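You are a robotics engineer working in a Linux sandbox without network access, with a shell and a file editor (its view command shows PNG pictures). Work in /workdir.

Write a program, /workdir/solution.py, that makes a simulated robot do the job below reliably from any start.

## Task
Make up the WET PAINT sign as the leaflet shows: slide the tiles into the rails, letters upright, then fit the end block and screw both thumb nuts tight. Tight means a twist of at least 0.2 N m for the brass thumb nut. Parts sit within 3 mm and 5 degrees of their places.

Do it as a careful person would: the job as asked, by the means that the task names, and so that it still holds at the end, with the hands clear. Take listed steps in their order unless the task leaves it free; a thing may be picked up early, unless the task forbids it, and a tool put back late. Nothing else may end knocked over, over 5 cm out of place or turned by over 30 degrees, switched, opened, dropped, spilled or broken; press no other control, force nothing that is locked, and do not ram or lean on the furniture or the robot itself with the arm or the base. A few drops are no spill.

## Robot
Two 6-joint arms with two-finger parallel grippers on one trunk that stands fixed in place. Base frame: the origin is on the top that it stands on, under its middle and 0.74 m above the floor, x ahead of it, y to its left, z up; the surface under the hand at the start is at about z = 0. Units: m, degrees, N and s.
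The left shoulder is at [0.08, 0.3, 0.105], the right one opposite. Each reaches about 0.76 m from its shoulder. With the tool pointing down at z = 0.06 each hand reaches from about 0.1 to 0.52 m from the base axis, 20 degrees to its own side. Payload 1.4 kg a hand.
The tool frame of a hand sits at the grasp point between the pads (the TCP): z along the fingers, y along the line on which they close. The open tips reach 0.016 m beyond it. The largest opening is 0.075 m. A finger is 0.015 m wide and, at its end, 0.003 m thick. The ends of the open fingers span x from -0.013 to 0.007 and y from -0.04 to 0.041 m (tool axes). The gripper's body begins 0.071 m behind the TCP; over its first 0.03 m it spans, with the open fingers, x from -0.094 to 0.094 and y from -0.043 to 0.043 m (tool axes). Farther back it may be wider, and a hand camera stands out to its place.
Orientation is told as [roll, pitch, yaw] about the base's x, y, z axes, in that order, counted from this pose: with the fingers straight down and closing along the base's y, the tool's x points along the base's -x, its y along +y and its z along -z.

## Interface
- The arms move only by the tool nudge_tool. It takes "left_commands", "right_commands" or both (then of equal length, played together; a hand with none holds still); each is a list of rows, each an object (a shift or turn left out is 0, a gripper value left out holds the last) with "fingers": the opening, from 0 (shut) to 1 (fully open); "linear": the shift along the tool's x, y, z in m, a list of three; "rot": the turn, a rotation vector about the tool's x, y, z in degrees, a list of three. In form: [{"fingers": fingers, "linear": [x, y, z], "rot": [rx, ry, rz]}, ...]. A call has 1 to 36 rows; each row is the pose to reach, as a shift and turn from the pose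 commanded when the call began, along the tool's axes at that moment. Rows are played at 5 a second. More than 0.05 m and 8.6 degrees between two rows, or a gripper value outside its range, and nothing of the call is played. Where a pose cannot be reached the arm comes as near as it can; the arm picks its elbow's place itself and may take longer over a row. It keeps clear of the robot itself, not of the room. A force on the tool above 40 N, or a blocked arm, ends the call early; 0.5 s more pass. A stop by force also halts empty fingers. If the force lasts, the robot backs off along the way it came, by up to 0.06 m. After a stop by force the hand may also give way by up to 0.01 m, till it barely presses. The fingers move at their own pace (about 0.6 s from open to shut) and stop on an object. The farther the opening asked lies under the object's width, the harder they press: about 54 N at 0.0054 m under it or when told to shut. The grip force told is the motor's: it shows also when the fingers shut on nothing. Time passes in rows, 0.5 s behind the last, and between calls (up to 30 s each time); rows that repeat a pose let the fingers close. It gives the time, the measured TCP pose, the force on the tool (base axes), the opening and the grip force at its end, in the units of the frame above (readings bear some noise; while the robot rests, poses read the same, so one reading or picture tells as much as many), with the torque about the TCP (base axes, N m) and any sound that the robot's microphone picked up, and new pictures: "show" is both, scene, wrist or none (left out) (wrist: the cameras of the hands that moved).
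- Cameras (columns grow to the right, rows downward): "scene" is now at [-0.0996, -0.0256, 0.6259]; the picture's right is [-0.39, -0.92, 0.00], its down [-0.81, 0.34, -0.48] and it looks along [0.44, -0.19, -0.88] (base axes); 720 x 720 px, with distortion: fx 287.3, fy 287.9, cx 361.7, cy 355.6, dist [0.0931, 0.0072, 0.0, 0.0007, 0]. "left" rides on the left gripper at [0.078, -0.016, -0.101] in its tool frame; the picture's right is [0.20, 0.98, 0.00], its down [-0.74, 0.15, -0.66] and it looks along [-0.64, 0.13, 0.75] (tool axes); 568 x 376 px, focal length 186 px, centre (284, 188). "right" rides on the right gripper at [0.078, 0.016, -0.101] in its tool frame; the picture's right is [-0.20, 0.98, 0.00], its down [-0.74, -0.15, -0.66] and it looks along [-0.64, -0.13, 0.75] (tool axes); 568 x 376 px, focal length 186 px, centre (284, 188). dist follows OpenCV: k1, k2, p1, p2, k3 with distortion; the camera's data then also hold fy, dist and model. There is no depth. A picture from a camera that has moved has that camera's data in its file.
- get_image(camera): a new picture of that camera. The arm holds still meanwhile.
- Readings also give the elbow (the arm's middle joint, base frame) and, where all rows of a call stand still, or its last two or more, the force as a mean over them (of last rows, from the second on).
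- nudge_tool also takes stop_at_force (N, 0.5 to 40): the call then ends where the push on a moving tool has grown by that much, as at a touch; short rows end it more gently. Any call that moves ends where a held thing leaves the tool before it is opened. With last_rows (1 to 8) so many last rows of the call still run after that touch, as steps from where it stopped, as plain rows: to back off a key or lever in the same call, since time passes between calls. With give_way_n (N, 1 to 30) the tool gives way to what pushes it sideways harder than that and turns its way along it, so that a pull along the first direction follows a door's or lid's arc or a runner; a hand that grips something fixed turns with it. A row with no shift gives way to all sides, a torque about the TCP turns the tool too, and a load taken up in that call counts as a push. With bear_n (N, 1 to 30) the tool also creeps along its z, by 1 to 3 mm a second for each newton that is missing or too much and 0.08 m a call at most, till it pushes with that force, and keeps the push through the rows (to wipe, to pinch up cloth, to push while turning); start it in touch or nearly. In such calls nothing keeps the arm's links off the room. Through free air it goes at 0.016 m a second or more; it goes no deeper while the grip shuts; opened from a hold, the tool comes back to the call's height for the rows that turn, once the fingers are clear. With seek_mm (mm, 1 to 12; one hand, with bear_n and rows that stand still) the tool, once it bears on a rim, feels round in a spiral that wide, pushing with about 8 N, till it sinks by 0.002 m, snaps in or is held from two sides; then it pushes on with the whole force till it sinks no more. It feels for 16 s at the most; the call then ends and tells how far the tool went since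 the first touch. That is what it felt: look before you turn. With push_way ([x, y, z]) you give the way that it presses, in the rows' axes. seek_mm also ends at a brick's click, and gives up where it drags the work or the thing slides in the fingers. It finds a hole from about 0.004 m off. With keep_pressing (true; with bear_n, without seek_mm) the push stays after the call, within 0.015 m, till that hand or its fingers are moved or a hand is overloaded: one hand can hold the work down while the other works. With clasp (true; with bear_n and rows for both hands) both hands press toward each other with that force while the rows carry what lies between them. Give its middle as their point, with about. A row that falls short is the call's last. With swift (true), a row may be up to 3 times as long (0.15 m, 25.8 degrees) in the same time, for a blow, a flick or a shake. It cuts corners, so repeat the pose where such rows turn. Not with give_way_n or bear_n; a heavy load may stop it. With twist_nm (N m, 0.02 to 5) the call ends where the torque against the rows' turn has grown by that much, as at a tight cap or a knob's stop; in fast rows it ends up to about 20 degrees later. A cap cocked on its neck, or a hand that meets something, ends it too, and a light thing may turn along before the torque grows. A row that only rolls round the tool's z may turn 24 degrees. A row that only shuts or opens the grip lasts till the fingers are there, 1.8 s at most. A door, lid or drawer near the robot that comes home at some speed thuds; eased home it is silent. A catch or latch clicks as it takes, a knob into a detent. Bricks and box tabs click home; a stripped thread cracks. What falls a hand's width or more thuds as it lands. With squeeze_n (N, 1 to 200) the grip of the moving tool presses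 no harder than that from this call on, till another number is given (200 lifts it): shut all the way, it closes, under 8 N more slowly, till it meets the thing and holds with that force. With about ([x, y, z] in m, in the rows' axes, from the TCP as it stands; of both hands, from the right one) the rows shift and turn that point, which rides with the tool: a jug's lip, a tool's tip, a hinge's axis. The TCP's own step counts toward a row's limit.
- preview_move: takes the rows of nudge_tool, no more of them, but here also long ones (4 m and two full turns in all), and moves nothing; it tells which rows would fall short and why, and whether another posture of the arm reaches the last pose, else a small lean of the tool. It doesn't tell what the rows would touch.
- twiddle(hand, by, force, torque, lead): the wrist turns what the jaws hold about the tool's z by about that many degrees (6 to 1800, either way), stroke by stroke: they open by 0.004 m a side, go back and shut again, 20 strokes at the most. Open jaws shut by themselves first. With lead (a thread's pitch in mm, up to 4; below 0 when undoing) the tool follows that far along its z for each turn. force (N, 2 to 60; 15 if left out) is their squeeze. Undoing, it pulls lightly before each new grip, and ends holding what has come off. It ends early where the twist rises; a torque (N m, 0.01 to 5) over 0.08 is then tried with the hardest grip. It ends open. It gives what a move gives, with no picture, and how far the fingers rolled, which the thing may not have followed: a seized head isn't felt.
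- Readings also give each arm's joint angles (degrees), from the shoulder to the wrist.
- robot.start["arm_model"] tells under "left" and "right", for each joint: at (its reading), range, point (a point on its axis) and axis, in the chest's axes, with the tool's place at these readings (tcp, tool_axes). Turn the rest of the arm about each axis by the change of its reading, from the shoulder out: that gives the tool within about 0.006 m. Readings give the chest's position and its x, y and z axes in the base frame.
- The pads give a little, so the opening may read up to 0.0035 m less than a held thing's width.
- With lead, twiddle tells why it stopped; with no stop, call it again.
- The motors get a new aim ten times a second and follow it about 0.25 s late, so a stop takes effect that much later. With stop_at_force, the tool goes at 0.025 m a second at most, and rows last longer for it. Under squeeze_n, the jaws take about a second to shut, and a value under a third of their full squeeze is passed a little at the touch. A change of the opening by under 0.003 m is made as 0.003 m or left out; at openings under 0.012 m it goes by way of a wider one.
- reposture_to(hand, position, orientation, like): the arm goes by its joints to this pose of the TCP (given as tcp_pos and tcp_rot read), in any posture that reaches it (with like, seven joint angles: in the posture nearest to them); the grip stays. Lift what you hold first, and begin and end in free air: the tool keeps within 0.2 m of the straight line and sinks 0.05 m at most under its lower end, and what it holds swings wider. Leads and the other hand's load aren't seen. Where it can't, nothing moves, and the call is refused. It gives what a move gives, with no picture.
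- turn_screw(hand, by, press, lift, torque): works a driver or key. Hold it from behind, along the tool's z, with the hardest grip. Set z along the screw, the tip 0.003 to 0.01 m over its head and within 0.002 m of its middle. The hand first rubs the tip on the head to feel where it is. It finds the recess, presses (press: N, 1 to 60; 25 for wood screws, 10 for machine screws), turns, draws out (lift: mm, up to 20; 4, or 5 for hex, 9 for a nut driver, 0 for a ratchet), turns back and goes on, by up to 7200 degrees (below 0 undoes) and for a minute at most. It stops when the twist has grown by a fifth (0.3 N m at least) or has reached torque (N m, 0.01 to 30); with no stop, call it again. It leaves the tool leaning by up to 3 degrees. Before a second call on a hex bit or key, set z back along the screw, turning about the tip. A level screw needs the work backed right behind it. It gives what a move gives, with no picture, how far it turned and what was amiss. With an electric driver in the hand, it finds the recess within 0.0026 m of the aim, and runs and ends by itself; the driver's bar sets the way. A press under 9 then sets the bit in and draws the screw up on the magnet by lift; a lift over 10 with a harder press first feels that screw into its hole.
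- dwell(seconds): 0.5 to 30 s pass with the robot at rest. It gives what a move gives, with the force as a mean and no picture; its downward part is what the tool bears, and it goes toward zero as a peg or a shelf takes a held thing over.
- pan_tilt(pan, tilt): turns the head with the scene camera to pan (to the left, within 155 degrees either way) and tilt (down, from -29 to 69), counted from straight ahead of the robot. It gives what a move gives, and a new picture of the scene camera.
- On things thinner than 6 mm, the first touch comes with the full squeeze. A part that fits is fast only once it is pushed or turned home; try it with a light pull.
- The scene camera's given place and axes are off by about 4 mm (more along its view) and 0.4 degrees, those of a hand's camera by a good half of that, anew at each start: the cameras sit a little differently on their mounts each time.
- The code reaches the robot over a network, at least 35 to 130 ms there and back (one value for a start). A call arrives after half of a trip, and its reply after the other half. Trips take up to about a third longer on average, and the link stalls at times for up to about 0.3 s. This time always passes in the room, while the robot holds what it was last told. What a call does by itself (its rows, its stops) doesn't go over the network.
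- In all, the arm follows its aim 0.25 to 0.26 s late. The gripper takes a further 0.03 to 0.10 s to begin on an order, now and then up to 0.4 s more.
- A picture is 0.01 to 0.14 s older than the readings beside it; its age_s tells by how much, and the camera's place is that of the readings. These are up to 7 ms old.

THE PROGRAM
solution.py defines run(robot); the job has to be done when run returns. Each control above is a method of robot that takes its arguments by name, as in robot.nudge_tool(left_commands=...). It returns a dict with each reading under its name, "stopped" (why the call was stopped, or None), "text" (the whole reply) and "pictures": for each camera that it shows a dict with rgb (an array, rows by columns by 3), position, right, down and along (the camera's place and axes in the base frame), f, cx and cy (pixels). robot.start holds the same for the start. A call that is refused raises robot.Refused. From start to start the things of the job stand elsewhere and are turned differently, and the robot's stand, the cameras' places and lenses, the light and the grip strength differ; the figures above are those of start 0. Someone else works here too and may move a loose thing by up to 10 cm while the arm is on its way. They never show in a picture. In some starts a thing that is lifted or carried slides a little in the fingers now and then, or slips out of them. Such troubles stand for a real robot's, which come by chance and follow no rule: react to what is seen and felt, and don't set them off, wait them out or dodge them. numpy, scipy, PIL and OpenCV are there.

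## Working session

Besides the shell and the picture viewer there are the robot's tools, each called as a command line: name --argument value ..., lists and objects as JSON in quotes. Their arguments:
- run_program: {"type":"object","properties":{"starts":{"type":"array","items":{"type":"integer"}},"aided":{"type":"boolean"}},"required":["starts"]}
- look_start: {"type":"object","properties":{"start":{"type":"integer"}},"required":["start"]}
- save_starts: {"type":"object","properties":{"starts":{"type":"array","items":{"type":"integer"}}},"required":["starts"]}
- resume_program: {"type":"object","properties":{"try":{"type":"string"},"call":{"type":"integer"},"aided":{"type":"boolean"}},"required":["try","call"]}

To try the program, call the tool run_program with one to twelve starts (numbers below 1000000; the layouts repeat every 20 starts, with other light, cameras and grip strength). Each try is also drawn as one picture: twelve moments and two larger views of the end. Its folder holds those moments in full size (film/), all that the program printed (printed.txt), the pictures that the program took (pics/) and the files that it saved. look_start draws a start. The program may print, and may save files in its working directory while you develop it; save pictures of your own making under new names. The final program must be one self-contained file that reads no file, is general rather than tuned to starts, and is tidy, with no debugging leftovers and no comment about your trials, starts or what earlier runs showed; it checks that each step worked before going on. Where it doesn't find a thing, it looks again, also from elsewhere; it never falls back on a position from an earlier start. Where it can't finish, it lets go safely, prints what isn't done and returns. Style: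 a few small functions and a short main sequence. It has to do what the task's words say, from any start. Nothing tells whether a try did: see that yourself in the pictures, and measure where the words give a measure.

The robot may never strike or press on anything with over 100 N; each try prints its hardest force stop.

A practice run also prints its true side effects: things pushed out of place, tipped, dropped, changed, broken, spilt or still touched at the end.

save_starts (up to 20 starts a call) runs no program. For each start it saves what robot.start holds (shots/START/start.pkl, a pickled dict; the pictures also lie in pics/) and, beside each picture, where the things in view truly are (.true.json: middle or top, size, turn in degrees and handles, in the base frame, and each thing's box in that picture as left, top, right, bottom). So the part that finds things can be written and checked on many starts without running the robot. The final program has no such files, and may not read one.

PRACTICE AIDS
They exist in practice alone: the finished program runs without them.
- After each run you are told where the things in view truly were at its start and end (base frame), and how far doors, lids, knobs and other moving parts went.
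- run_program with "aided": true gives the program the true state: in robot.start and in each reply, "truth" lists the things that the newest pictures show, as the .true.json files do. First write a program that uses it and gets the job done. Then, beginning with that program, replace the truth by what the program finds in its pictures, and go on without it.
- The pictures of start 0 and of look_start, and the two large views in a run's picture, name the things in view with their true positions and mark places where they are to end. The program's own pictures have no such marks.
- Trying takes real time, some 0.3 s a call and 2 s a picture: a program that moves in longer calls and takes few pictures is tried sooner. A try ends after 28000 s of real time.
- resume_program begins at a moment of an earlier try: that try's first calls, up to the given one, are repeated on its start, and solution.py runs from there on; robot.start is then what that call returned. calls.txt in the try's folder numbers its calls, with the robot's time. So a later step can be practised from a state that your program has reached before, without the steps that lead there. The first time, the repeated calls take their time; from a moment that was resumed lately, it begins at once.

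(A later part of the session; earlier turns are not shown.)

```bash
cd /workdir && ls && ls runs | tail -20 && wc -l src/*.py && cat mk.sh tmp/s.sh
```

```text
__pycache__
build.sh
dev
mk.sh
pics
runs
shots
solution.py
src
src_v1
src_v2
start0
tmp
027_start108
027_start116
028_start116
029_start116
030_start101
030_start102
030_start109
030_start112
030_start117
030_start118
030_start123
030_start128
031_start101
031_start102
031_start109
031_start112
031_start117
031_start118
031_start123
031_start128
   85 src/a_geometry.py
  173 src/b_parts.py
  142 src/c_vision.py
  161 src/d_find.py
  355 src/e_arm.py
  100 src/f_plan.py
  417 src/g_steps.py
   18 src/x_data.py
  100 src/x_exp.py
    9 src/x_fric.py
    8 src/x_nut.py
   24 src/x_prev.py
    7 src/y_quiet.py
  112 src/z_debug.py
   41 src/z_exp.py
    7 src/z_t.py
 1759 total
#!/bin/bash
cd /workdir; ./build.sh a_geometry.py b_parts.py c_vision.py d_find.py e_arm.py f_plan.py g_steps.py "$@"; python3 -m py_compile solution.py && wc -l solution.py
#!/bin/bash
# short log: everything but the plain looks
for r in "$@"; do for d in runs/$r*; do echo "#### $d"; grep -vE '^ L[0-9]+ c[0-9]+ . \[[^]]*\] (>[A-Za-z*]+:[01]\.[0-9]+)?( held \[[^]]*\] [01]\.[0-9]+)?( @\[[^]]*\])*$' $d/out.txt | grep -vE '^ plan .* (0|relay.*) calls [0-9]$|^== tile|stroke twist' | cut -c1-200; done; done
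```

```bash
cd /workdir && cat src/g_steps.py
```

```text
# ---------------------------------------------------------------- seeing and handling

MEETING = (0.3, 0, 0.22)


class Hands:
    """Looks for parts, picks them up and passes them on."""

    def __init__(self, robot):
        self.robot, self.bench = robot, Bench()
        self.arms = [Arm(robot, "left"), Arm(robot, "right")]
        self.belief, self.setbacks = Belief(self.arms), 0

    def survey(self):
        for arm in self.arms:
            arm.park()
        reply = self.robot.pan_tilt(pan=(0, -20, 20)[self.setbacks % 3], tilt=62)
        self.bench.survey(View(reply["pictures"]["scene"]))
        self.belief.drop_things()

    def calibrate(self):
        """Finds everything, and learns the errors of both arms afresh from a few views of the board."""
        self.belief = Belief(self.arms)
        self.survey()
        for arm in self.arms:
            x, y = self.bench.board.pose[:2, 3] - arm.base
            swing = min(arm.inward * np.degrees(np.arctan2(y, x)), 45) - 3 * self.setbacks
            for less, radius, height, roll in ((0, 0.25, 0.11, 0), (5, 0.36, 0.09, -45), (40, 0.28, 0.1, 70)):
                arm.travel(arm.around(swing - less, radius, height, arm.inward * roll), opening=FULL_OPENING)
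                self.look(arm, None if less else self.bench.board)
            arm.park()

    def other(self, arm):
        return self.arms[1 - self.arms.index(arm)]

    def loose(self, kind):
        return [part for part in self.bench.loose if part.kind == kind]

    def find(self, kind):
        """The loose part of this kind that is nearest to the board's open end; searches the table if none is known."""
        sweeps = list(itertools.product(self.arms[::-1], ((0, -90), (-40, 90), (-40, -90), (30, 90), (0, 0))))
        while not self.loose(kind):
            if not sweeps:
                raise Trouble(f"no {kind} part is to be found")
            arm, (swing, roll) = sweeps.pop(0)
            if kind in GLYPHS and self.loose("back"):
                self.turn_over(*self.loose("back"))
                self.survey()
            else:
                self.other(arm).park()
                arm.travel(arm.around(swing, 0.25, 0.15, roll), opening=FULL_OPENING)
                self.bench.add_seen(self.look(arm))
        return min(self.loose(kind), key=lambda part: norm(part.pose[:3, 3] - self.bench.seat(STUD_X, 0, 0)[:3, 3]))

    def look(self, arm, wanted=None):
        """Measures the hand, what it holds and the things round it against each other; wanted has to show."""
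        view = arm.view()
        near = [thing for thing in self.bench.things if thing is wanted or thing is not arm.held
                and apart(thing, view) < 0.25 + thing.shape.size.max() / 2]
        if arm.held:
            self.check_grip(arm, view, near)
        if not any(self.belief.measure(arm, view, near, wanted, effort) for effort in range(3)) and wanted:
            if wanted in self.bench.loose:
                self.bench.loose.remove(wanted)
            raise Trouble(f"the {wanted.kind} is not where it was")
        return view

    def check_grip(self, arm, view, scenery):
        """Measures how the held part sits in the fingers."""
        part = arm.held
        for doubt, reaches in ((2, (5, 3, 2, 2)), (6, (14, 10, 7, 5, 3, 2, 2))):
            arm.carry()
            fit(view, [part], scenery + [part], independent(EXACT, spread(doubt, doubt, doubt, doubt)), reaches)
            if view.support([part], scenery + [part]) > LEAST_SUPPORT[part.kind]:
                arm.grip = inv(part.pose) @ arm.pose
                corners = np.array(list(itertools.product((-0.53, 0.53), (-0.52, 0.52), (0, 1)))) * part.shape.size
                view.solids.append((hull_planes(apply(inv(view.pose) @ part.pose, corners)), HAND, HAND))
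                return
        arm.carry()
        raise Trouble(f"the {part.kind} sits badly in the hand")

    def pick(self, arm, part, grip, opening):
        planned = part.pose
        arm.travel(arm.leaned(raised(part.pose @ grip, 35 * MM)), opening=opening)
        self.look(arm, part)
        if (abs(twist_between(planned, part.pose)) > spread(20, 20, 20, 20)).any():
            raise Trouble(f"the {part.kind} has been moved")
        arm.line(raised(part.pose @ grip, 15 * MM))
        self.look(arm, part)
        arm.settle(raised(part.pose @ grip, 12 * MM), spread(1.2, 2, 1, 1))
        arm.line(part.pose @ grip, 6 * MM)
        if arm.settle(part.pose @ grip, spread(1.2, 1, 1, 1), 4)[2] < -3 * MM:
            raise Trouble(f"the fingers do not get down beside the {part.kind}")
        arm.fingers(0)
        if abs(part.shape.size[:2] - arm.opening).min() > 4 * MM:
            raise Trouble(f"the fingers missed the {part.kind}")
        arm.held, arm.grip, arm.came_from = part, inv(part.pose) @ arm.pose, part.pose
        arm.rise(15 * MM)

    def set_down(self, arm, spot):
        part = arm.held
        arm.travel(arm.leaned(raised(spot @ arm.grip, 20 * MM)))
        self.look(arm)
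        arm.line(raised(spot @ arm.grip, -2 * MM), 4 * MM)
        if part.pose[2, 3] > spot[2, 3] + 6 * MM:
            raise Trouble(f"something is in the way of the {part.kind}")
        part.pose, part.doubt = frame((*part.pose[:2, 3], spot[2, 3]), yaw_of(part.pose)), level(6, 3)
        self.let_go(arm)

    def let_go(self, arm):
        arm.held = None
        arm.fingers(arm.opening + 8 * MM)
        arm.rise(25 * MM)

    def fetch(self, part, places):
        """Gets a part into a hand that can take it to one of the places, given in the board's frame.

        Returns the arm, the grip that was planned and the place.
        """
        for _ in range(3):
            goals = self.bench.board.pose @ places
            arm, grip, opening, goal = plan_move(self.arms, self.bench.things, part, goals, self.setbacks)
            self.pick(arm, part, grip, opening)
            if np.ndim(goal) == 0:
                return arm, grip, places[goal]
            self.set_down(arm, goal)
        raise Trouble(f"the {part.kind} cannot be brought to the board")

    def turn_over(self, back):
        """Passes a tile that lies face down to the other hand in the air, and lays it down face up."""
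        meetings = [[frame(MEETING, roll=roll) @ frame(yaw=turn)] for roll in (-90, 90) for turn in (-90, 90)]
        giver, _, place = self.fetch(back, inv(self.bench.board.pose) @ meetings)
        giver.travel(self.bench.board.pose @ place[0] @ giver.grip)
        taker, tile = self.other(giver), Thing("blank", back.pose @ frame((0, 0, back.shape.size[2]), pitch=180))
        grips, leans = grips_of((0, 180), 0)
        grip, spots = grips[np.argmin(taker.strain(tile.pose @ grips) + leans)], free_spots(back, self.bench.things)[:, 1]
        spot = spots[np.argmin(taker.strain(spots @ grip) + norm(spots[:, :3, 3] - MEETING, axis=1))]
        taker.travel(tile.pose @ frame((0, 0, 50 * MM)) @ grip, opening=FULL_OPENING)
        taker.line(tile.pose @ grip)
        taker.settle(tile.pose @ grip, spread(1.5, 1.5, 2, 2))
        taker.held, taker.grip, taker.came_from = tile, grip, spot
        taker.fingers(0)
        giver.held = None
        giver.fingers(FULL_OPENING)
        giver.line(back.pose @ frame((0, 0, 50 * MM)) @ giver.grip)
        giver.park()
        self.set_down(taker, spot)

    def free_hands(self):
        """Puts back what a hand holds and lifts the hands clear."""
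        for arm in self.arms:
            if arm.came_from is None:
                arm.held = None
            if arm.held:
                with contextlib.suppress(Trouble):
                    arm.rise(15 * MM)
                    self.set_down(arm, arm.came_from)
            if arm.held:
                with contextlib.suppress(Trouble):
                    arm.line(raised(arm.pose, arm.came_from[2, 3] - arm.held.pose[2, 3]), 4 * MM)
            if not arm.parked:
                with contextlib.suppress(Trouble):
                    self.let_go(arm)

    def persist(self, name, step, *args):
        """Does a step; after a mishap it frees the hands, finds everything anew and tries again."""
        for self.setbacks in range(7):
            try:
                if self.setbacks:
                    self.free_hands()
                    self.calibrate() if self.setbacks == 4 else self.survey()
                return step(*args)
            except (Trouble, self.robot.Refused) as mishap:
                print(f"{name}: {mishap}")
        raise Trouble(name)


# ---------------------------------------------------------------- the steps of the leaflet

APRON_X, ENTERED_X, FINGER_GAP = 137, 77, 7
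PITCH, NUT_CAUGHT, NUT_OPENING, TIGHT = 1.0, STUD_TOP - 6, 42 * MM, 0.24
FEELERS = np.array([(0, 0, 0), (1.7, 0, 0), (-1.7, 0, 0), (0, 1.4, 0), (0, -1.4, 0)]) * MM


def on_board(*places):
    """Poses in the board's frame, from x, y, z (mm) and turn."""
    return np.array([frame(np.array(place[:3]) * MM, *place[3:]) for place in places])


def home_x(index):
    return STOP_X + (index + 0.5) * TILE_WIDTH


class SignMaker(Hands):
    def row(self, y):
        return [part for part in self.bench.fitted if part.kind in GLYPHS and abs(self.bench.place_of(part)[1] - y) < 10]

    def shove_row(self, tiles, y, x):
        """Notes that the last of the tiles in a rail has pushed the others on, and how roughly that is known."""
        for tile in tiles[::-1]:
            x = min(x, self.bench.place_of(tile)[0])
            tile.pose, tile.doubt = self.bench.seat(x, y, DECK), level(4, 2)
            x -= TILE_WIDTH

    def fit_tile(self, letter, y, index):
        """Slides a tile into its rail, far enough to leave room for the next."""
        tile, row = self.find(letter), self.row(y)
        end = max(ENTERED_X, home_x(index) + FINGER_GAP)
        x, side, _, turn = self.bench.place_of(tile)
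        if abs(side - y) < 5 and abs(wrap(turn, SYMMETRY.get(letter, 360))) < 10 and 0 < x < APRON_X - 5:
            arm = self.push(row + [tile], y, end)
        else:
            arm, grip, _ = self.fetch(tile, on_board((APRON_X, y, DECK + 15), (APRON_X, y, DECK), (end, y, DECK))[None])
            self.slide(arm, grip, y, end)
            self.shove_row(row, y, end + 3 - TILE_WIDTH - FINGER_GAP)
            self.shove_row([tile], y, end + 3)
        self.look(arm, tile)
        x, side, _, turn = self.bench.place_of(tile)
        if x > end + 9 or abs(side - y) > 2.5 or abs(turn) > 5:
            raise Trouble("the tile is not in its rail")
        self.bench.loose.remove(tile)
        self.bench.fitted.append(tile)

    def slide(self, arm, grip, y, end):
        """Lays the held tile before the rail and slides it in between the loosened fingers."""
        seat = self.bench.seat
        arm.travel(arm.leaned(seat(APRON_X, y, DECK + 30) @ arm.grip))
        self.look(arm, self.bench.board)
        arm.line(seat(APRON_X, y, DECK + 5) @ arm.grip)
        self.look(arm, self.bench.board)
        if (abs(arm.settle(seat(APRON_X, y, DECK + 0.5) @ arm.grip, spread(0.9, 1, 1, 1))) > spread(2.5, 2.5, 4, 4)).any():
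            raise Trouble("the tile does not come to lie before its rail")
        arm.held = None
        arm.fingers((TILE_WIDTH + 3.5) * MM)
        arm.line(seat(end, y, DECK + 0.5) @ grip, 6 * MM)
        arm.settle(seat(end, y, DECK + 0.5) @ grip, spread(4, 4, 4, 4), 2)
        arm.rise(25 * MM)

    def push(self, tiles, y, x):
        """Pushes the last of the tiles along its rail to x with shut fingers; returns the arm."""
        start, end = self.bench.place_of(tiles[-1])[0] + TILE_WIDTH / 2 + 14, x + TILE_WIDTH / 2 + 2
        way = on_board((start, y, DECK + 20), (start, y, DECK), (end, y, DECK))
        grips, leans = grips_of((90, 270), 5)
        sites = (self.bench.board.pose @ way)[None]
        costs = strains(self.arms, sites, grips) + leans + [[[arm.parked]] for arm in self.arms]
        arm, _, choice = easiest(self.arms, costs, sites, grips, 0)
        grip = grips[choice]
        arm.travel(self.bench.board.pose @ way[0] @ grip, opening=0)
        self.look(arm, self.bench.board)
        arm.line(self.bench.board.pose @ way[1] @ grip)
        arm.settle(self.bench.board.pose @ way[1] @ grip, spread(1.5, 1, 1.5, 1.5), 4)
        arm.line(self.bench.board.pose @ way[2] @ grip, 4 * MM)
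        arm.settle(self.bench.board.pose @ way[2] @ grip, spread(1.2, 2, 3, 3), 2)
        arm.line(self.bench.seat(end + 10, y, DECK + 25) @ grip)
        self.shove_row(tiles, y, x)
        return arm

    def pack_row(self, y):
        """Pushes a full row up to the fixed block."""
        row, more = self.row(y), 1.5
        for _ in range(3):
            arm = self.push(row, y, home_x(len(row) - 1) - more)
            for index, tile in enumerate(row):
                tile.pose = self.bench.seat(home_x(index), y, DECK)
            self.look(arm, row[-1])
            short = self.bench.place_of(row[-1])[0] - home_x(len(row) - 1)
            if short < 1.3:
                break
            more += min(short, 2.5)
        else:
            raise Trouble("the row does not go home")
        for index, tile in enumerate(row):
            tile.pose = self.bench.seat(home_x(index), y, DECK)
        self.bench.fix(row)

    def onto_stud(self, arm, place, aside, within):
        """Centres the held part over the stud tips and lowers it 5 mm onto them.

        place is in the board's frame; aside shifts it along the tool's axes, to feel for the hole.
        """
        def goal(height):
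            return raised(self.bench.board.pose @ place, height * MM) @ arm.grip @ frame(aside)

        arm.travel(arm.leaned(goal(12)))
        self.look(arm, self.bench.board)
        arm.line(goal(3))
        for _ in range(2):
            self.look(arm, self.bench.board)
            arm.settle(goal(1.5), within, 12)
        arm.settle(goal(-5), within, 5)

    def fit_block(self):
        block, seat = self.find("block"), self.bench.seat
        places = np.array([on_board(*[(STUD_X, 0, z, turn) for z in (STUD_TOP, STUD_TOP + 5, DECK)]) for turn in (0, 180)])
        arm, _, place = self.fetch(block, places)
        for aside in FEELERS:
            self.onto_stud(arm, place[0], 0.6 * aside, spread(0.35, 1, 0.7, 0.2))
            if self.bench.place_of(block)[2] < STUD_TOP - 3:
                break
        else:
            raise Trouble("the block does not go onto the studs")
        arm.came_from = None
        arm.line(raised(self.bench.board.pose @ place[2], 3 * MM) @ arm.grip, 3 * MM)
        self.let_go(arm)
        self.bench.board.shape = joined(self.bench.board, [Thing("shadow", seat(RAIL_END - 0.5, 0, DECK))])
        block.pose, block.doubt = self.bench.board.pose @ place[2], spread(0.5, 3, 1, 0.3)
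        self.look(arm, block)
        x, y, z, turn = self.bench.place_of(block)
        if z > DECK + 2.5:
            raise Trouble("the block is not down")
        block.pose = seat(x, y, DECK) @ frame(yaw=turn)
        self.bench.fix([block])

    def fit_nut(self, y):
        started = [part for part in self.bench.loose if part.kind == "nut"
                   and norm(np.subtract(self.bench.place_of(part)[:2], (STUD_X, y))) < 10]
        nut = started[0] if started else self.start_nut(y)
        self.tighten(nut, y)
        self.bench.fix([nut])

    def start_nut(self, y):
        """Sets a nut on its stud and turns it till the thread catches."""
        nut = self.find("nut")
        places = np.array([on_board(*[(STUD_X, y, STUD_TOP + 3, turn - k) for k in (0, 35, 70)]) for turn in range(0, 360, 30)])
        arm, _, place = self.fetch(nut, places)
        top, origin = raised(place[0], -3 * MM), arm.came_from

        def turn(turns, depth):
            arm.follow([raised(self.bench.board.pose @ top, -depth * MM) @ frame(yaw=-k) @ arm.grip for k in turns])

        for aside in FEELERS:
            self.onto_stud(arm, top, aside, spread(0.4, 1, 1, 2))
            arm.came_from = None
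            turn(range(10, 71, 10), 8)
            self.look(arm)
            if self.bench.place_of(nut)[2] < NUT_CAUGHT + 2:
                self.let_go(arm)
                return nut
            turn(range(60, -1, -10), 2)
            arm.came_from = origin
        raise Trouble("the nut does not catch")

    def plan_strokes(self, y):
        """The arm, the grip and the turns of the longest easy stroke round a stud."""
        arcs = [np.linspace(start, start - span, 7) for span in (198, 160, 120, 80, 50) for start in range(0, 360, 15)]
        sites = self.bench.board.pose @ np.array([on_board((STUD_X, y, STUD_TOP + 10, arc[0]), *[(STUD_X, y, NUT_CAUGHT - 3, turn) for turn in arc])
                                                  for arc in arcs])
        grips, leans = grips_of([0], 5.5)
        costs = strains(self.arms, sites, grips) + leans + [[(200 - np.ptp(arc)) / 12] for arc in arcs]
        costs += chance(costs.shape, self.setbacks) + [[[arm.parked]] for arm in self.arms]
        arm, site, grip = easiest(self.arms, costs, sites, grips, NUT_OPENING)
        return arm, grips[grip], arcs[site]

    def tighten(self, nut, y):
        """Screws a nut down stroke by stroke, till the wrist feels that it is tight."""
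        arm, grip, arc = self.plan_strokes(y)
        height, friction, proofs = np.clip(self.bench.place_of(nut)[2], DECK + BLOCK_HEIGHT, NUT_CAUGHT), [0.12], 0

        def stroke(turns):
            return [self.bench.seat(STUD_X, y, height) @ frame(yaw=turn) @ grip for turn in turns]

        arm.travel(raised(stroke(arc)[0], 18 * MM), opening=NUT_OPENING)
        for _ in range(int(3600 / np.ptp(arc))):
            nut.pose, nut.doubt = self.bench.seat(STUD_X, y, height), spread(0.5, 1, 0.05, 0.05)
            self.look(arm, self.bench.board)
            arm.line(stroke(arc)[0])
            arm.settle(stroke(arc)[0], spread(1.2, 1.2, 1.5, 3), 4)
            arm.fingers(0)
            if abs(arm.opening - nut.shape.size[0]) > 4 * MM:
                raise Trouble("the fingers missed the nut")
            if not arm.follow(stroke(arc[1:]), turn=6, twist_nm=0.22):
                friction.append(arm.twist)
            elif self.wring(arm) - np.median(friction) > TIGHT and (proofs := proofs + 1) == 2:
                break
            turned = arc[0] - yaw_of(inv(self.bench.board.pose) @ arm.pose @ inv(grip))
            height = max(height - PITCH * (wrap(turned - 100) + 100) / 360, DECK + BLOCK_HEIGHT)
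            arm.fingers(NUT_OPENING)
            arm.follow(stroke([turn for turn in arc[::-1] if arc[0] - turn <= wrap(turned - 100) + 110]), turn=6)
        else:
            raise Trouble("the nut does not get tight")
        self.let_go(arm)
        nut.pose, nut.doubt = self.bench.seat(STUD_X, y, DECK + BLOCK_HEIGHT), spread(0.5, 2, 0.05, 0.05)
        self.look(arm, nut)
        if self.bench.place_of(nut)[2] > DECK + BLOCK_HEIGHT + 2.5:
            raise Trouble("the nut is tight but not down")

    def wring(self, arm):
        """Turns the gripped nut on in small steps; returns the highest twist that the wrist felt."""
        most = 0
        for _ in range(14):
            arm.play([nudged(arm.aim, np.radians([0, 0, 0, 0, 0, -3]))] * 4)
            most = max(most, arm.twist)
            if most > 0.5:
                break
        return most


def run(robot):
    maker = SignMaker(robot)
    try:
        maker.persist("finding the parts", maker.calibrate)
        for word, y in ROWS:
            for index, letter in enumerate(word):
                maker.persist(f"tile {index + 1} of {word}", maker.fit_tile, letter, y, index)
            maker.persist(f"pushing {word} home", maker.pack_row, y)
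        maker.persist("the end block", maker.fit_block)
        for y in (STUD_Y, -STUD_Y):
            maker.persist("a thumb nut", maker.fit_nut, y)
        print("The sign is made up.")
    except Trouble as step:
        print(f"Not done: {step} and what follows it.")
    maker.free_hands()
    for arm in maker.arms:
        with contextlib.suppress(Trouble):
            arm.park()
```

```bash
cd /workdir && cat src/a_geometry.py src/b_parts.py
```

```text
"""Makes up the WET PAINT sign: tiles into the rails, the end block onto its studs, the thumb nuts tight.

All poses are 4 x 4 matrices in the base frame. The parts are found with the scene camera and then
measured with the hand cameras, by laying their outlines on the edges of the picture. The same
measurements tell how far each hand truly is from where its motors say.
"""
import contextlib
import itertools
import re

import cv2
import numpy as np
from scipy.linalg import block_diag
from scipy.optimize import linear_sum_assignment
from scipy.spatial import ConvexHull
from scipy.spatial.transform import Rotation

MM = 0.001
inv = np.linalg.inv
norm = np.linalg.norm


class Trouble(Exception):
    """A step that did not work."""


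# ---------------------------------------------------------------- poses

def frame(pos=(0, 0, 0), yaw=0.0, pitch=0.0, roll=0.0):
    T = np.eye(4)
    T[:3, :3] = Rotation.from_euler("xyz", [roll, pitch, yaw], degrees=True).as_matrix()
    T[:3, 3] = pos
    return T


def apply(T, points):
    shift = T[:3, 3] if T.ndim == 2 else T[..., None, :3, 3]
    return np.asarray(points) @ np.swapaxes(T[..., :3, :3], -1, -2) + shift


def yaw_of(T):
    return np.degrees(np.arctan2(T[1, 0], T[0, 0]))


def tilt_of(T):
    return np.degrees(np.arccos(min(1.0, T[2, 2])))


def wrap(degrees, period=360):
    return (degrees + period / 2) % period - period / 2


def nudged(T, twist):
    """T shifted by twist[:3] and turned about its own origin by twist[3:], along the base axes."""
    out = T.copy()
    out[:3, :3] = Rotation.from_rotvec(twist[3:]).as_matrix() @ T[:3, :3]
    out[:3, 3] += twist[:3]
    return out


def twist_between(A, B):
    return np.r_[B[:3, 3] - A[:3, 3], Rotation.from_matrix(B[:3, :3] @ A[:3, :3].T).as_rotvec()]


def raised(T, height):
    return frame((0, 0, height)) @ T


def spread(shift, height, tilt, yaw):
    """Standard deviations of a twist, from millimetres and degrees."""
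    return np.r_[np.array([shift, shift, height]) * MM, np.radians([tilt, tilt, yaw])]


def level(shift, yaw):
    """The same for a thing that is known to lie flat."""
    return spread(shift, 0.1, 0.05, yaw)


def independent(*spreads):
    return np.diag(np.concatenate(spreads) ** 2)


EXACT = np.full(6, 1e-6)


# ---------------------------------------------------------------- the parts (outlines in mm)

TABLE, WOOD, RAIL, BROWN, FACE, FLANK, RED, TRAY, BRASS, STEEL, HOLE, HAND = range(12)
COLOURS = np.array([(165, 165, 160), (195, 145, 85), (50, 52, 56), (80, 50, 35), (235, 235, 232), (165, 165, 160),
                    (185, 35, 40), (220, 190, 125), (200, 150, 40), (170, 170, 175), (30, 22, 16), (45, 45, 45)], float)
DECK, RAIL_TOP, STUD_TOP, BLOCK_HEIGHT = 13.6, 20.8, 38.0, 12.0
STOP_X, RAIL_END, STUD_X, STUD_Y, ROW_Y, TILE_WIDTH = -111.6, 111.5, 137.3, 74.25, 36.1, 44.1
ROWS = (("*WET*", ROW_Y), ("PAINT", -ROW_Y))
STOCK = list(ROWS[0][0] + ROWS[1][0]) + ["block", "nut", "nut", "back"]
SYMMETRY = {"back": 180, "*": 180, "I": 180, "N": 180, "block": 180, "nut": 1}


def box(x0, x1, y0, y1):
    return [(x0, y0), (x1, y0), (x1, y1), (x0, y1)]


def disc(x, y, radius, corners=12):
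    angles = np.arange(corners) * 2 * np.pi / corners
    return np.c_[x + radius * np.cos(angles), y + radius * np.sin(angles)]


def stroke(bottom_left, bottom_right, top_left, top_right):
    return [(bottom_left, -18.3), (bottom_right, -18.3), (top_right, 18.3), (top_left, 18.3)]


def stem(left, right):
    return stroke(left, right, left, right)


def with_mirror(*outlines):
    return list(outlines) + [[(-x, y) for x, y in outline] for outline in outlines]


GLYPHS = {
    "*": [[(0, 13.5), (-10.6, 0), (0, -13.5), (10.6, 0)]],
    "W": with_mirror(stroke(7.2, 11.5, 13.4, 18.7), stroke(5.2, 10, -1.2, 2.8)),
    "E": [stem(-15, -7.5), box(-15, 13.8, 12.8, 18.3), box(-15, 12.2, -2.8, 2.8), box(-15, 14.9, -18.3, -12.8)],
    "T": [stem(-3.6, 3.6), box(-15.3, 15.3, 12.8, 18.3)],
    "P": [stem(-15.1, -7.8), [(-8, 18.3), (5, 18.3), (10.5, 16.2), (14, 12.5), (4, 12.8), (-8, 12.8)],
          [(4, 12.8), (14, 12.5), (15.2, 6.5), (7.9, 8.5)], [(7.9, 4.5), (7.9, 8.5), (15.2, 6.5), (13.6, 0), (4, 0.5)],
          [(-8, -5.3), (4, -5.3), (10, -3.5), (13.6, 0), (4, 0.5), (-8, 0.5)]],
    "A": with_mirror(stroke(9.2, 15.2, -1.2, 3.6)) + [box(-8, 8, -8.5, -3.4)],
    "I": [stem(-3.6, 3.6)],
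    "N": with_mirror(stem(8.9, 15.4)) + [stroke(7.5, 15.4, -15.4, -7.5)],
}


def hull_planes(points):
    planes = ConvexHull(points).equations
    return planes[np.unique(planes.round(5), axis=0, return_index=True)[1]]


class Shape:
    """Convex prisms (outline, bottom, top, material of the top, of the sides) and points along their edges.

    A prism that tapers has two outlines.
    """

    def __init__(self, prisms, step=3.0):
        self.prisms, self.solids, points, tangents = prisms, [], [], []
        for outline, z0, z1, top, side in prisms:
            rings = np.broadcast_to(outline, (2, *np.shape(outline)[-2:]))
            low, high = (np.c_[ring, np.full(len(ring), z)] * MM for ring, z in zip(rings, (z0, z1)))
            self.solids.append((hull_planes(np.vstack([low, high])), top, side))
            edges = list(zip(high, np.roll(high, 1, 0)))
            edges += list(zip(low, np.roll(low, 1, 0))) if z1 - z0 > 0.5 else []
            edges += list(zip(low, high)) if z1 - z0 > 3 else []
            for a, b in edges:
                count = max(1, int(norm(b - a) / MM / step))
                points += [a + (b - a) * (k + 0.5) / count for k in range(count)]
                tangents += [(b - a) / norm(b - a)] * count
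        self.points, self.tangents = np.array(points), np.array(tangents)
        self.size = np.r_[2 * abs(self.points[:, :2]).max(0), self.points[:, 2].max()]


def board_shape():
    prisms = [(box(-161, 161, -88.2, 88.2), 0, DECK, WOOD, WOOD), (box(-161, STOP_X, -88.2, 88.2), DECK, 24.8, BROWN, BROWN)]
    x0, x1, x2, lead = STOP_X, RAIL_END - 9.2, RAIL_END, 3.2
    for mid, out, z0, z1 in ((6.4, 65.5, DECK, 18.1), (10.5, 61.8, 18.1, RAIL_TOP)):
        rails = [[(x0, -mid), (x1, -mid), (x2, lead - mid), (x2, mid - lead), (x1, mid), (x0, mid)]]
        rails += [[(x0, s * out), (x1, s * out), (x2, s * (out + lead)), (x2, s * 88.3), (x0, s * 88.3)] for s in (-1, 1)]
        prisms += [(rail, z0, z1, RAIL, RAIL) for rail in rails]
    return Shape(prisms + [(disc(STUD_X, s * STUD_Y, 2.8), DECK, STUD_TOP, STEEL, STEEL) for s in (-1, 1)], 4)


def tile_shape(glyph):
    return Shape([(box(-22.1, 22.1, -29.1, 29.1), 0, 3.4, FLANK, FLANK), (box(-22.1, 22.1, -24.1, 24.1), 3.4, 10.6, FACE, FLANK)]
                 + [(outline, 10.6, 12.9, RED, RED) for outline in glyph], 2.5)


def fingers_shape():
    """The fully open fingers in the tool's frame."""
    cuts = ((-35, -39.6, 9.4, 12.7), (-20.8, -32.3, 9.4, 7.6), (-2.8, -20.4, 7.1, 4.9),
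            (9.2, -11.2, 7.7, 2.5), (16.7, -3.4, 7.7, 0.3))
    prisms = []
    for side in (-1, 1):
        rings = [box(x0, x1, side * 37.5, side * (37.5 + thick)) for _, x0, x1, thick in cuts]
        prisms += [(rings[k:k + 2], cuts[k][0], cuts[k + 1][0], RAIL, RAIL) for k in range(len(cuts) - 1)]
    shape = Shape(prisms, 1.5)
    lengthwise = abs(shape.tangents[:, 2]) > 0.3
    shape.points, shape.tangents = shape.points[lengthwise], shape.tangents[lengthwise]
    return shape


SHAPES = {letter: tile_shape(glyph) for letter, glyph in GLYPHS.items()}
SHAPES["board"], SHAPES["fingers"], SHAPES["blank"] = board_shape(), fingers_shape(), tile_shape([])
SHAPES["block"] = Shape([(box(-24.2, 24.2, -88, 88), 0, BLOCK_HEIGHT, BROWN, BROWN)]
                        + [(disc(0, s * STUD_Y, 3.5), BLOCK_HEIGHT, BLOCK_HEIGHT + 0.05, HOLE, HOLE) for s in (-1, 1)])
SHAPES["back"] = Shape([(box(-22.1, 22.1, -24.1, 24.1), 2.3, 9.5, FLANK, FLANK),
                        (box(-22.1, 22.1, -29.1, 29.1), 9.5, 12.9, FACE, FLANK)], 2.5)
SHAPES["shadow"] = Shape([(box(-2.1, 2.1, -88, 88), 0, 0.05, HOLE, HOLE)])
SHAPES["nut"] = Shape([(disc(0, 0, 6.5), 0, 3.8, BRASS, BRASS), (disc(0, 0, 13.15, 32), 3.8, 13.8, BRASS, BRASS),
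                       (disc(0, 0, 2.9), 13.8, 13.85, HOLE, HOLE)])
SHAPES["tray"] = Shape([(box(-115, 115, -140, 140), 0, 4, TRAY, TRAY)]
                       + [(box(s * 111, s * 115, -140, 140), 4, 13, TRAY, TRAY) for s in (-1, 1)]
                       + [(box(-115, 115, s * 136, s * 140), 4, 13, TRAY, TRAY) for s in (-1, 1)], 12)


class Thing:
    """A part, where it is believed to be, and the doubt that has arisen about that since it was last measured."""

    def __init__(self, kind, pose=np.eye(4)):
        self.kind, self.shape, self.pose = kind, SHAPES[kind], pose
        self.doubt = level(5, 3)

    def correct(self, twist):
        self.pose = nudged(self.pose, twist)

    def foot(self, share, count):
        """A grid of points over this share of its underside, in its own frame."""
        steps = np.linspace(-0.5, 0.5, count)
        return np.array(list(itertools.product(steps, steps, [0]))) * self.shape.size * share


def apart(one, other):
    return norm(one.pose[:2, 3] - other.pose[:2, 3])


def joined(base, parts):
    """The shape of a thing with the parts that lie on it."""
    prisms = list(base.shape.prisms)
    for part in parts:
        T = inv(base.pose) @ part.pose
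        x, y, z = T[:3, 3] / MM
        prisms += [(outline @ T[:2, :2].T + (x, y), z0 + z, z1 + z, top, side)
                   for outline, z0, z1, top, side in part.shape.prisms]
    return Shape(prisms, 4)


def cast(origin, targets, bodies):
    """Material met by the ray to each target, and at which share of the way; bodies are (pose, solids)."""
    depth, stuff = np.full(len(targets), np.inf), np.full(len(targets), TABLE)
    for T, solids in bodies:
        start, rays = apply(inv(T), origin), (targets - origin) @ T[:3, :3]
        for planes, top, side in solids:
            slope = rays @ planes[:, :3].T
            t = -(planes[:, :3] @ start + planes[:, 3]) / np.where(slope == 0, 1e-12, slope)
            enter = np.where(slope < 0, t, -np.inf)
            near = enter.max(1)
            hit = (near < np.where(slope >= 0, t, np.inf).min(1)) & (near > 0) & (near < depth)
            depth[hit] = near[hit]
            stuff[hit] = np.where(planes[enter[hit].argmax(1), 2] > 0.9, top, side)
    return stuff, depth


def clearance(points, things):
    """How far each point is at least from the things; below zero inside one."""
    gap = np.full(points.shape[:-1], np.inf)
    for thing in things:
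        own = apply(inv(thing.pose), points)
        for planes, _, _ in thing.shape.solids:
            gap = np.minimum(gap, (own @ planes[:, :3].T + planes[:, 3]).max(-1))
    return gap
```

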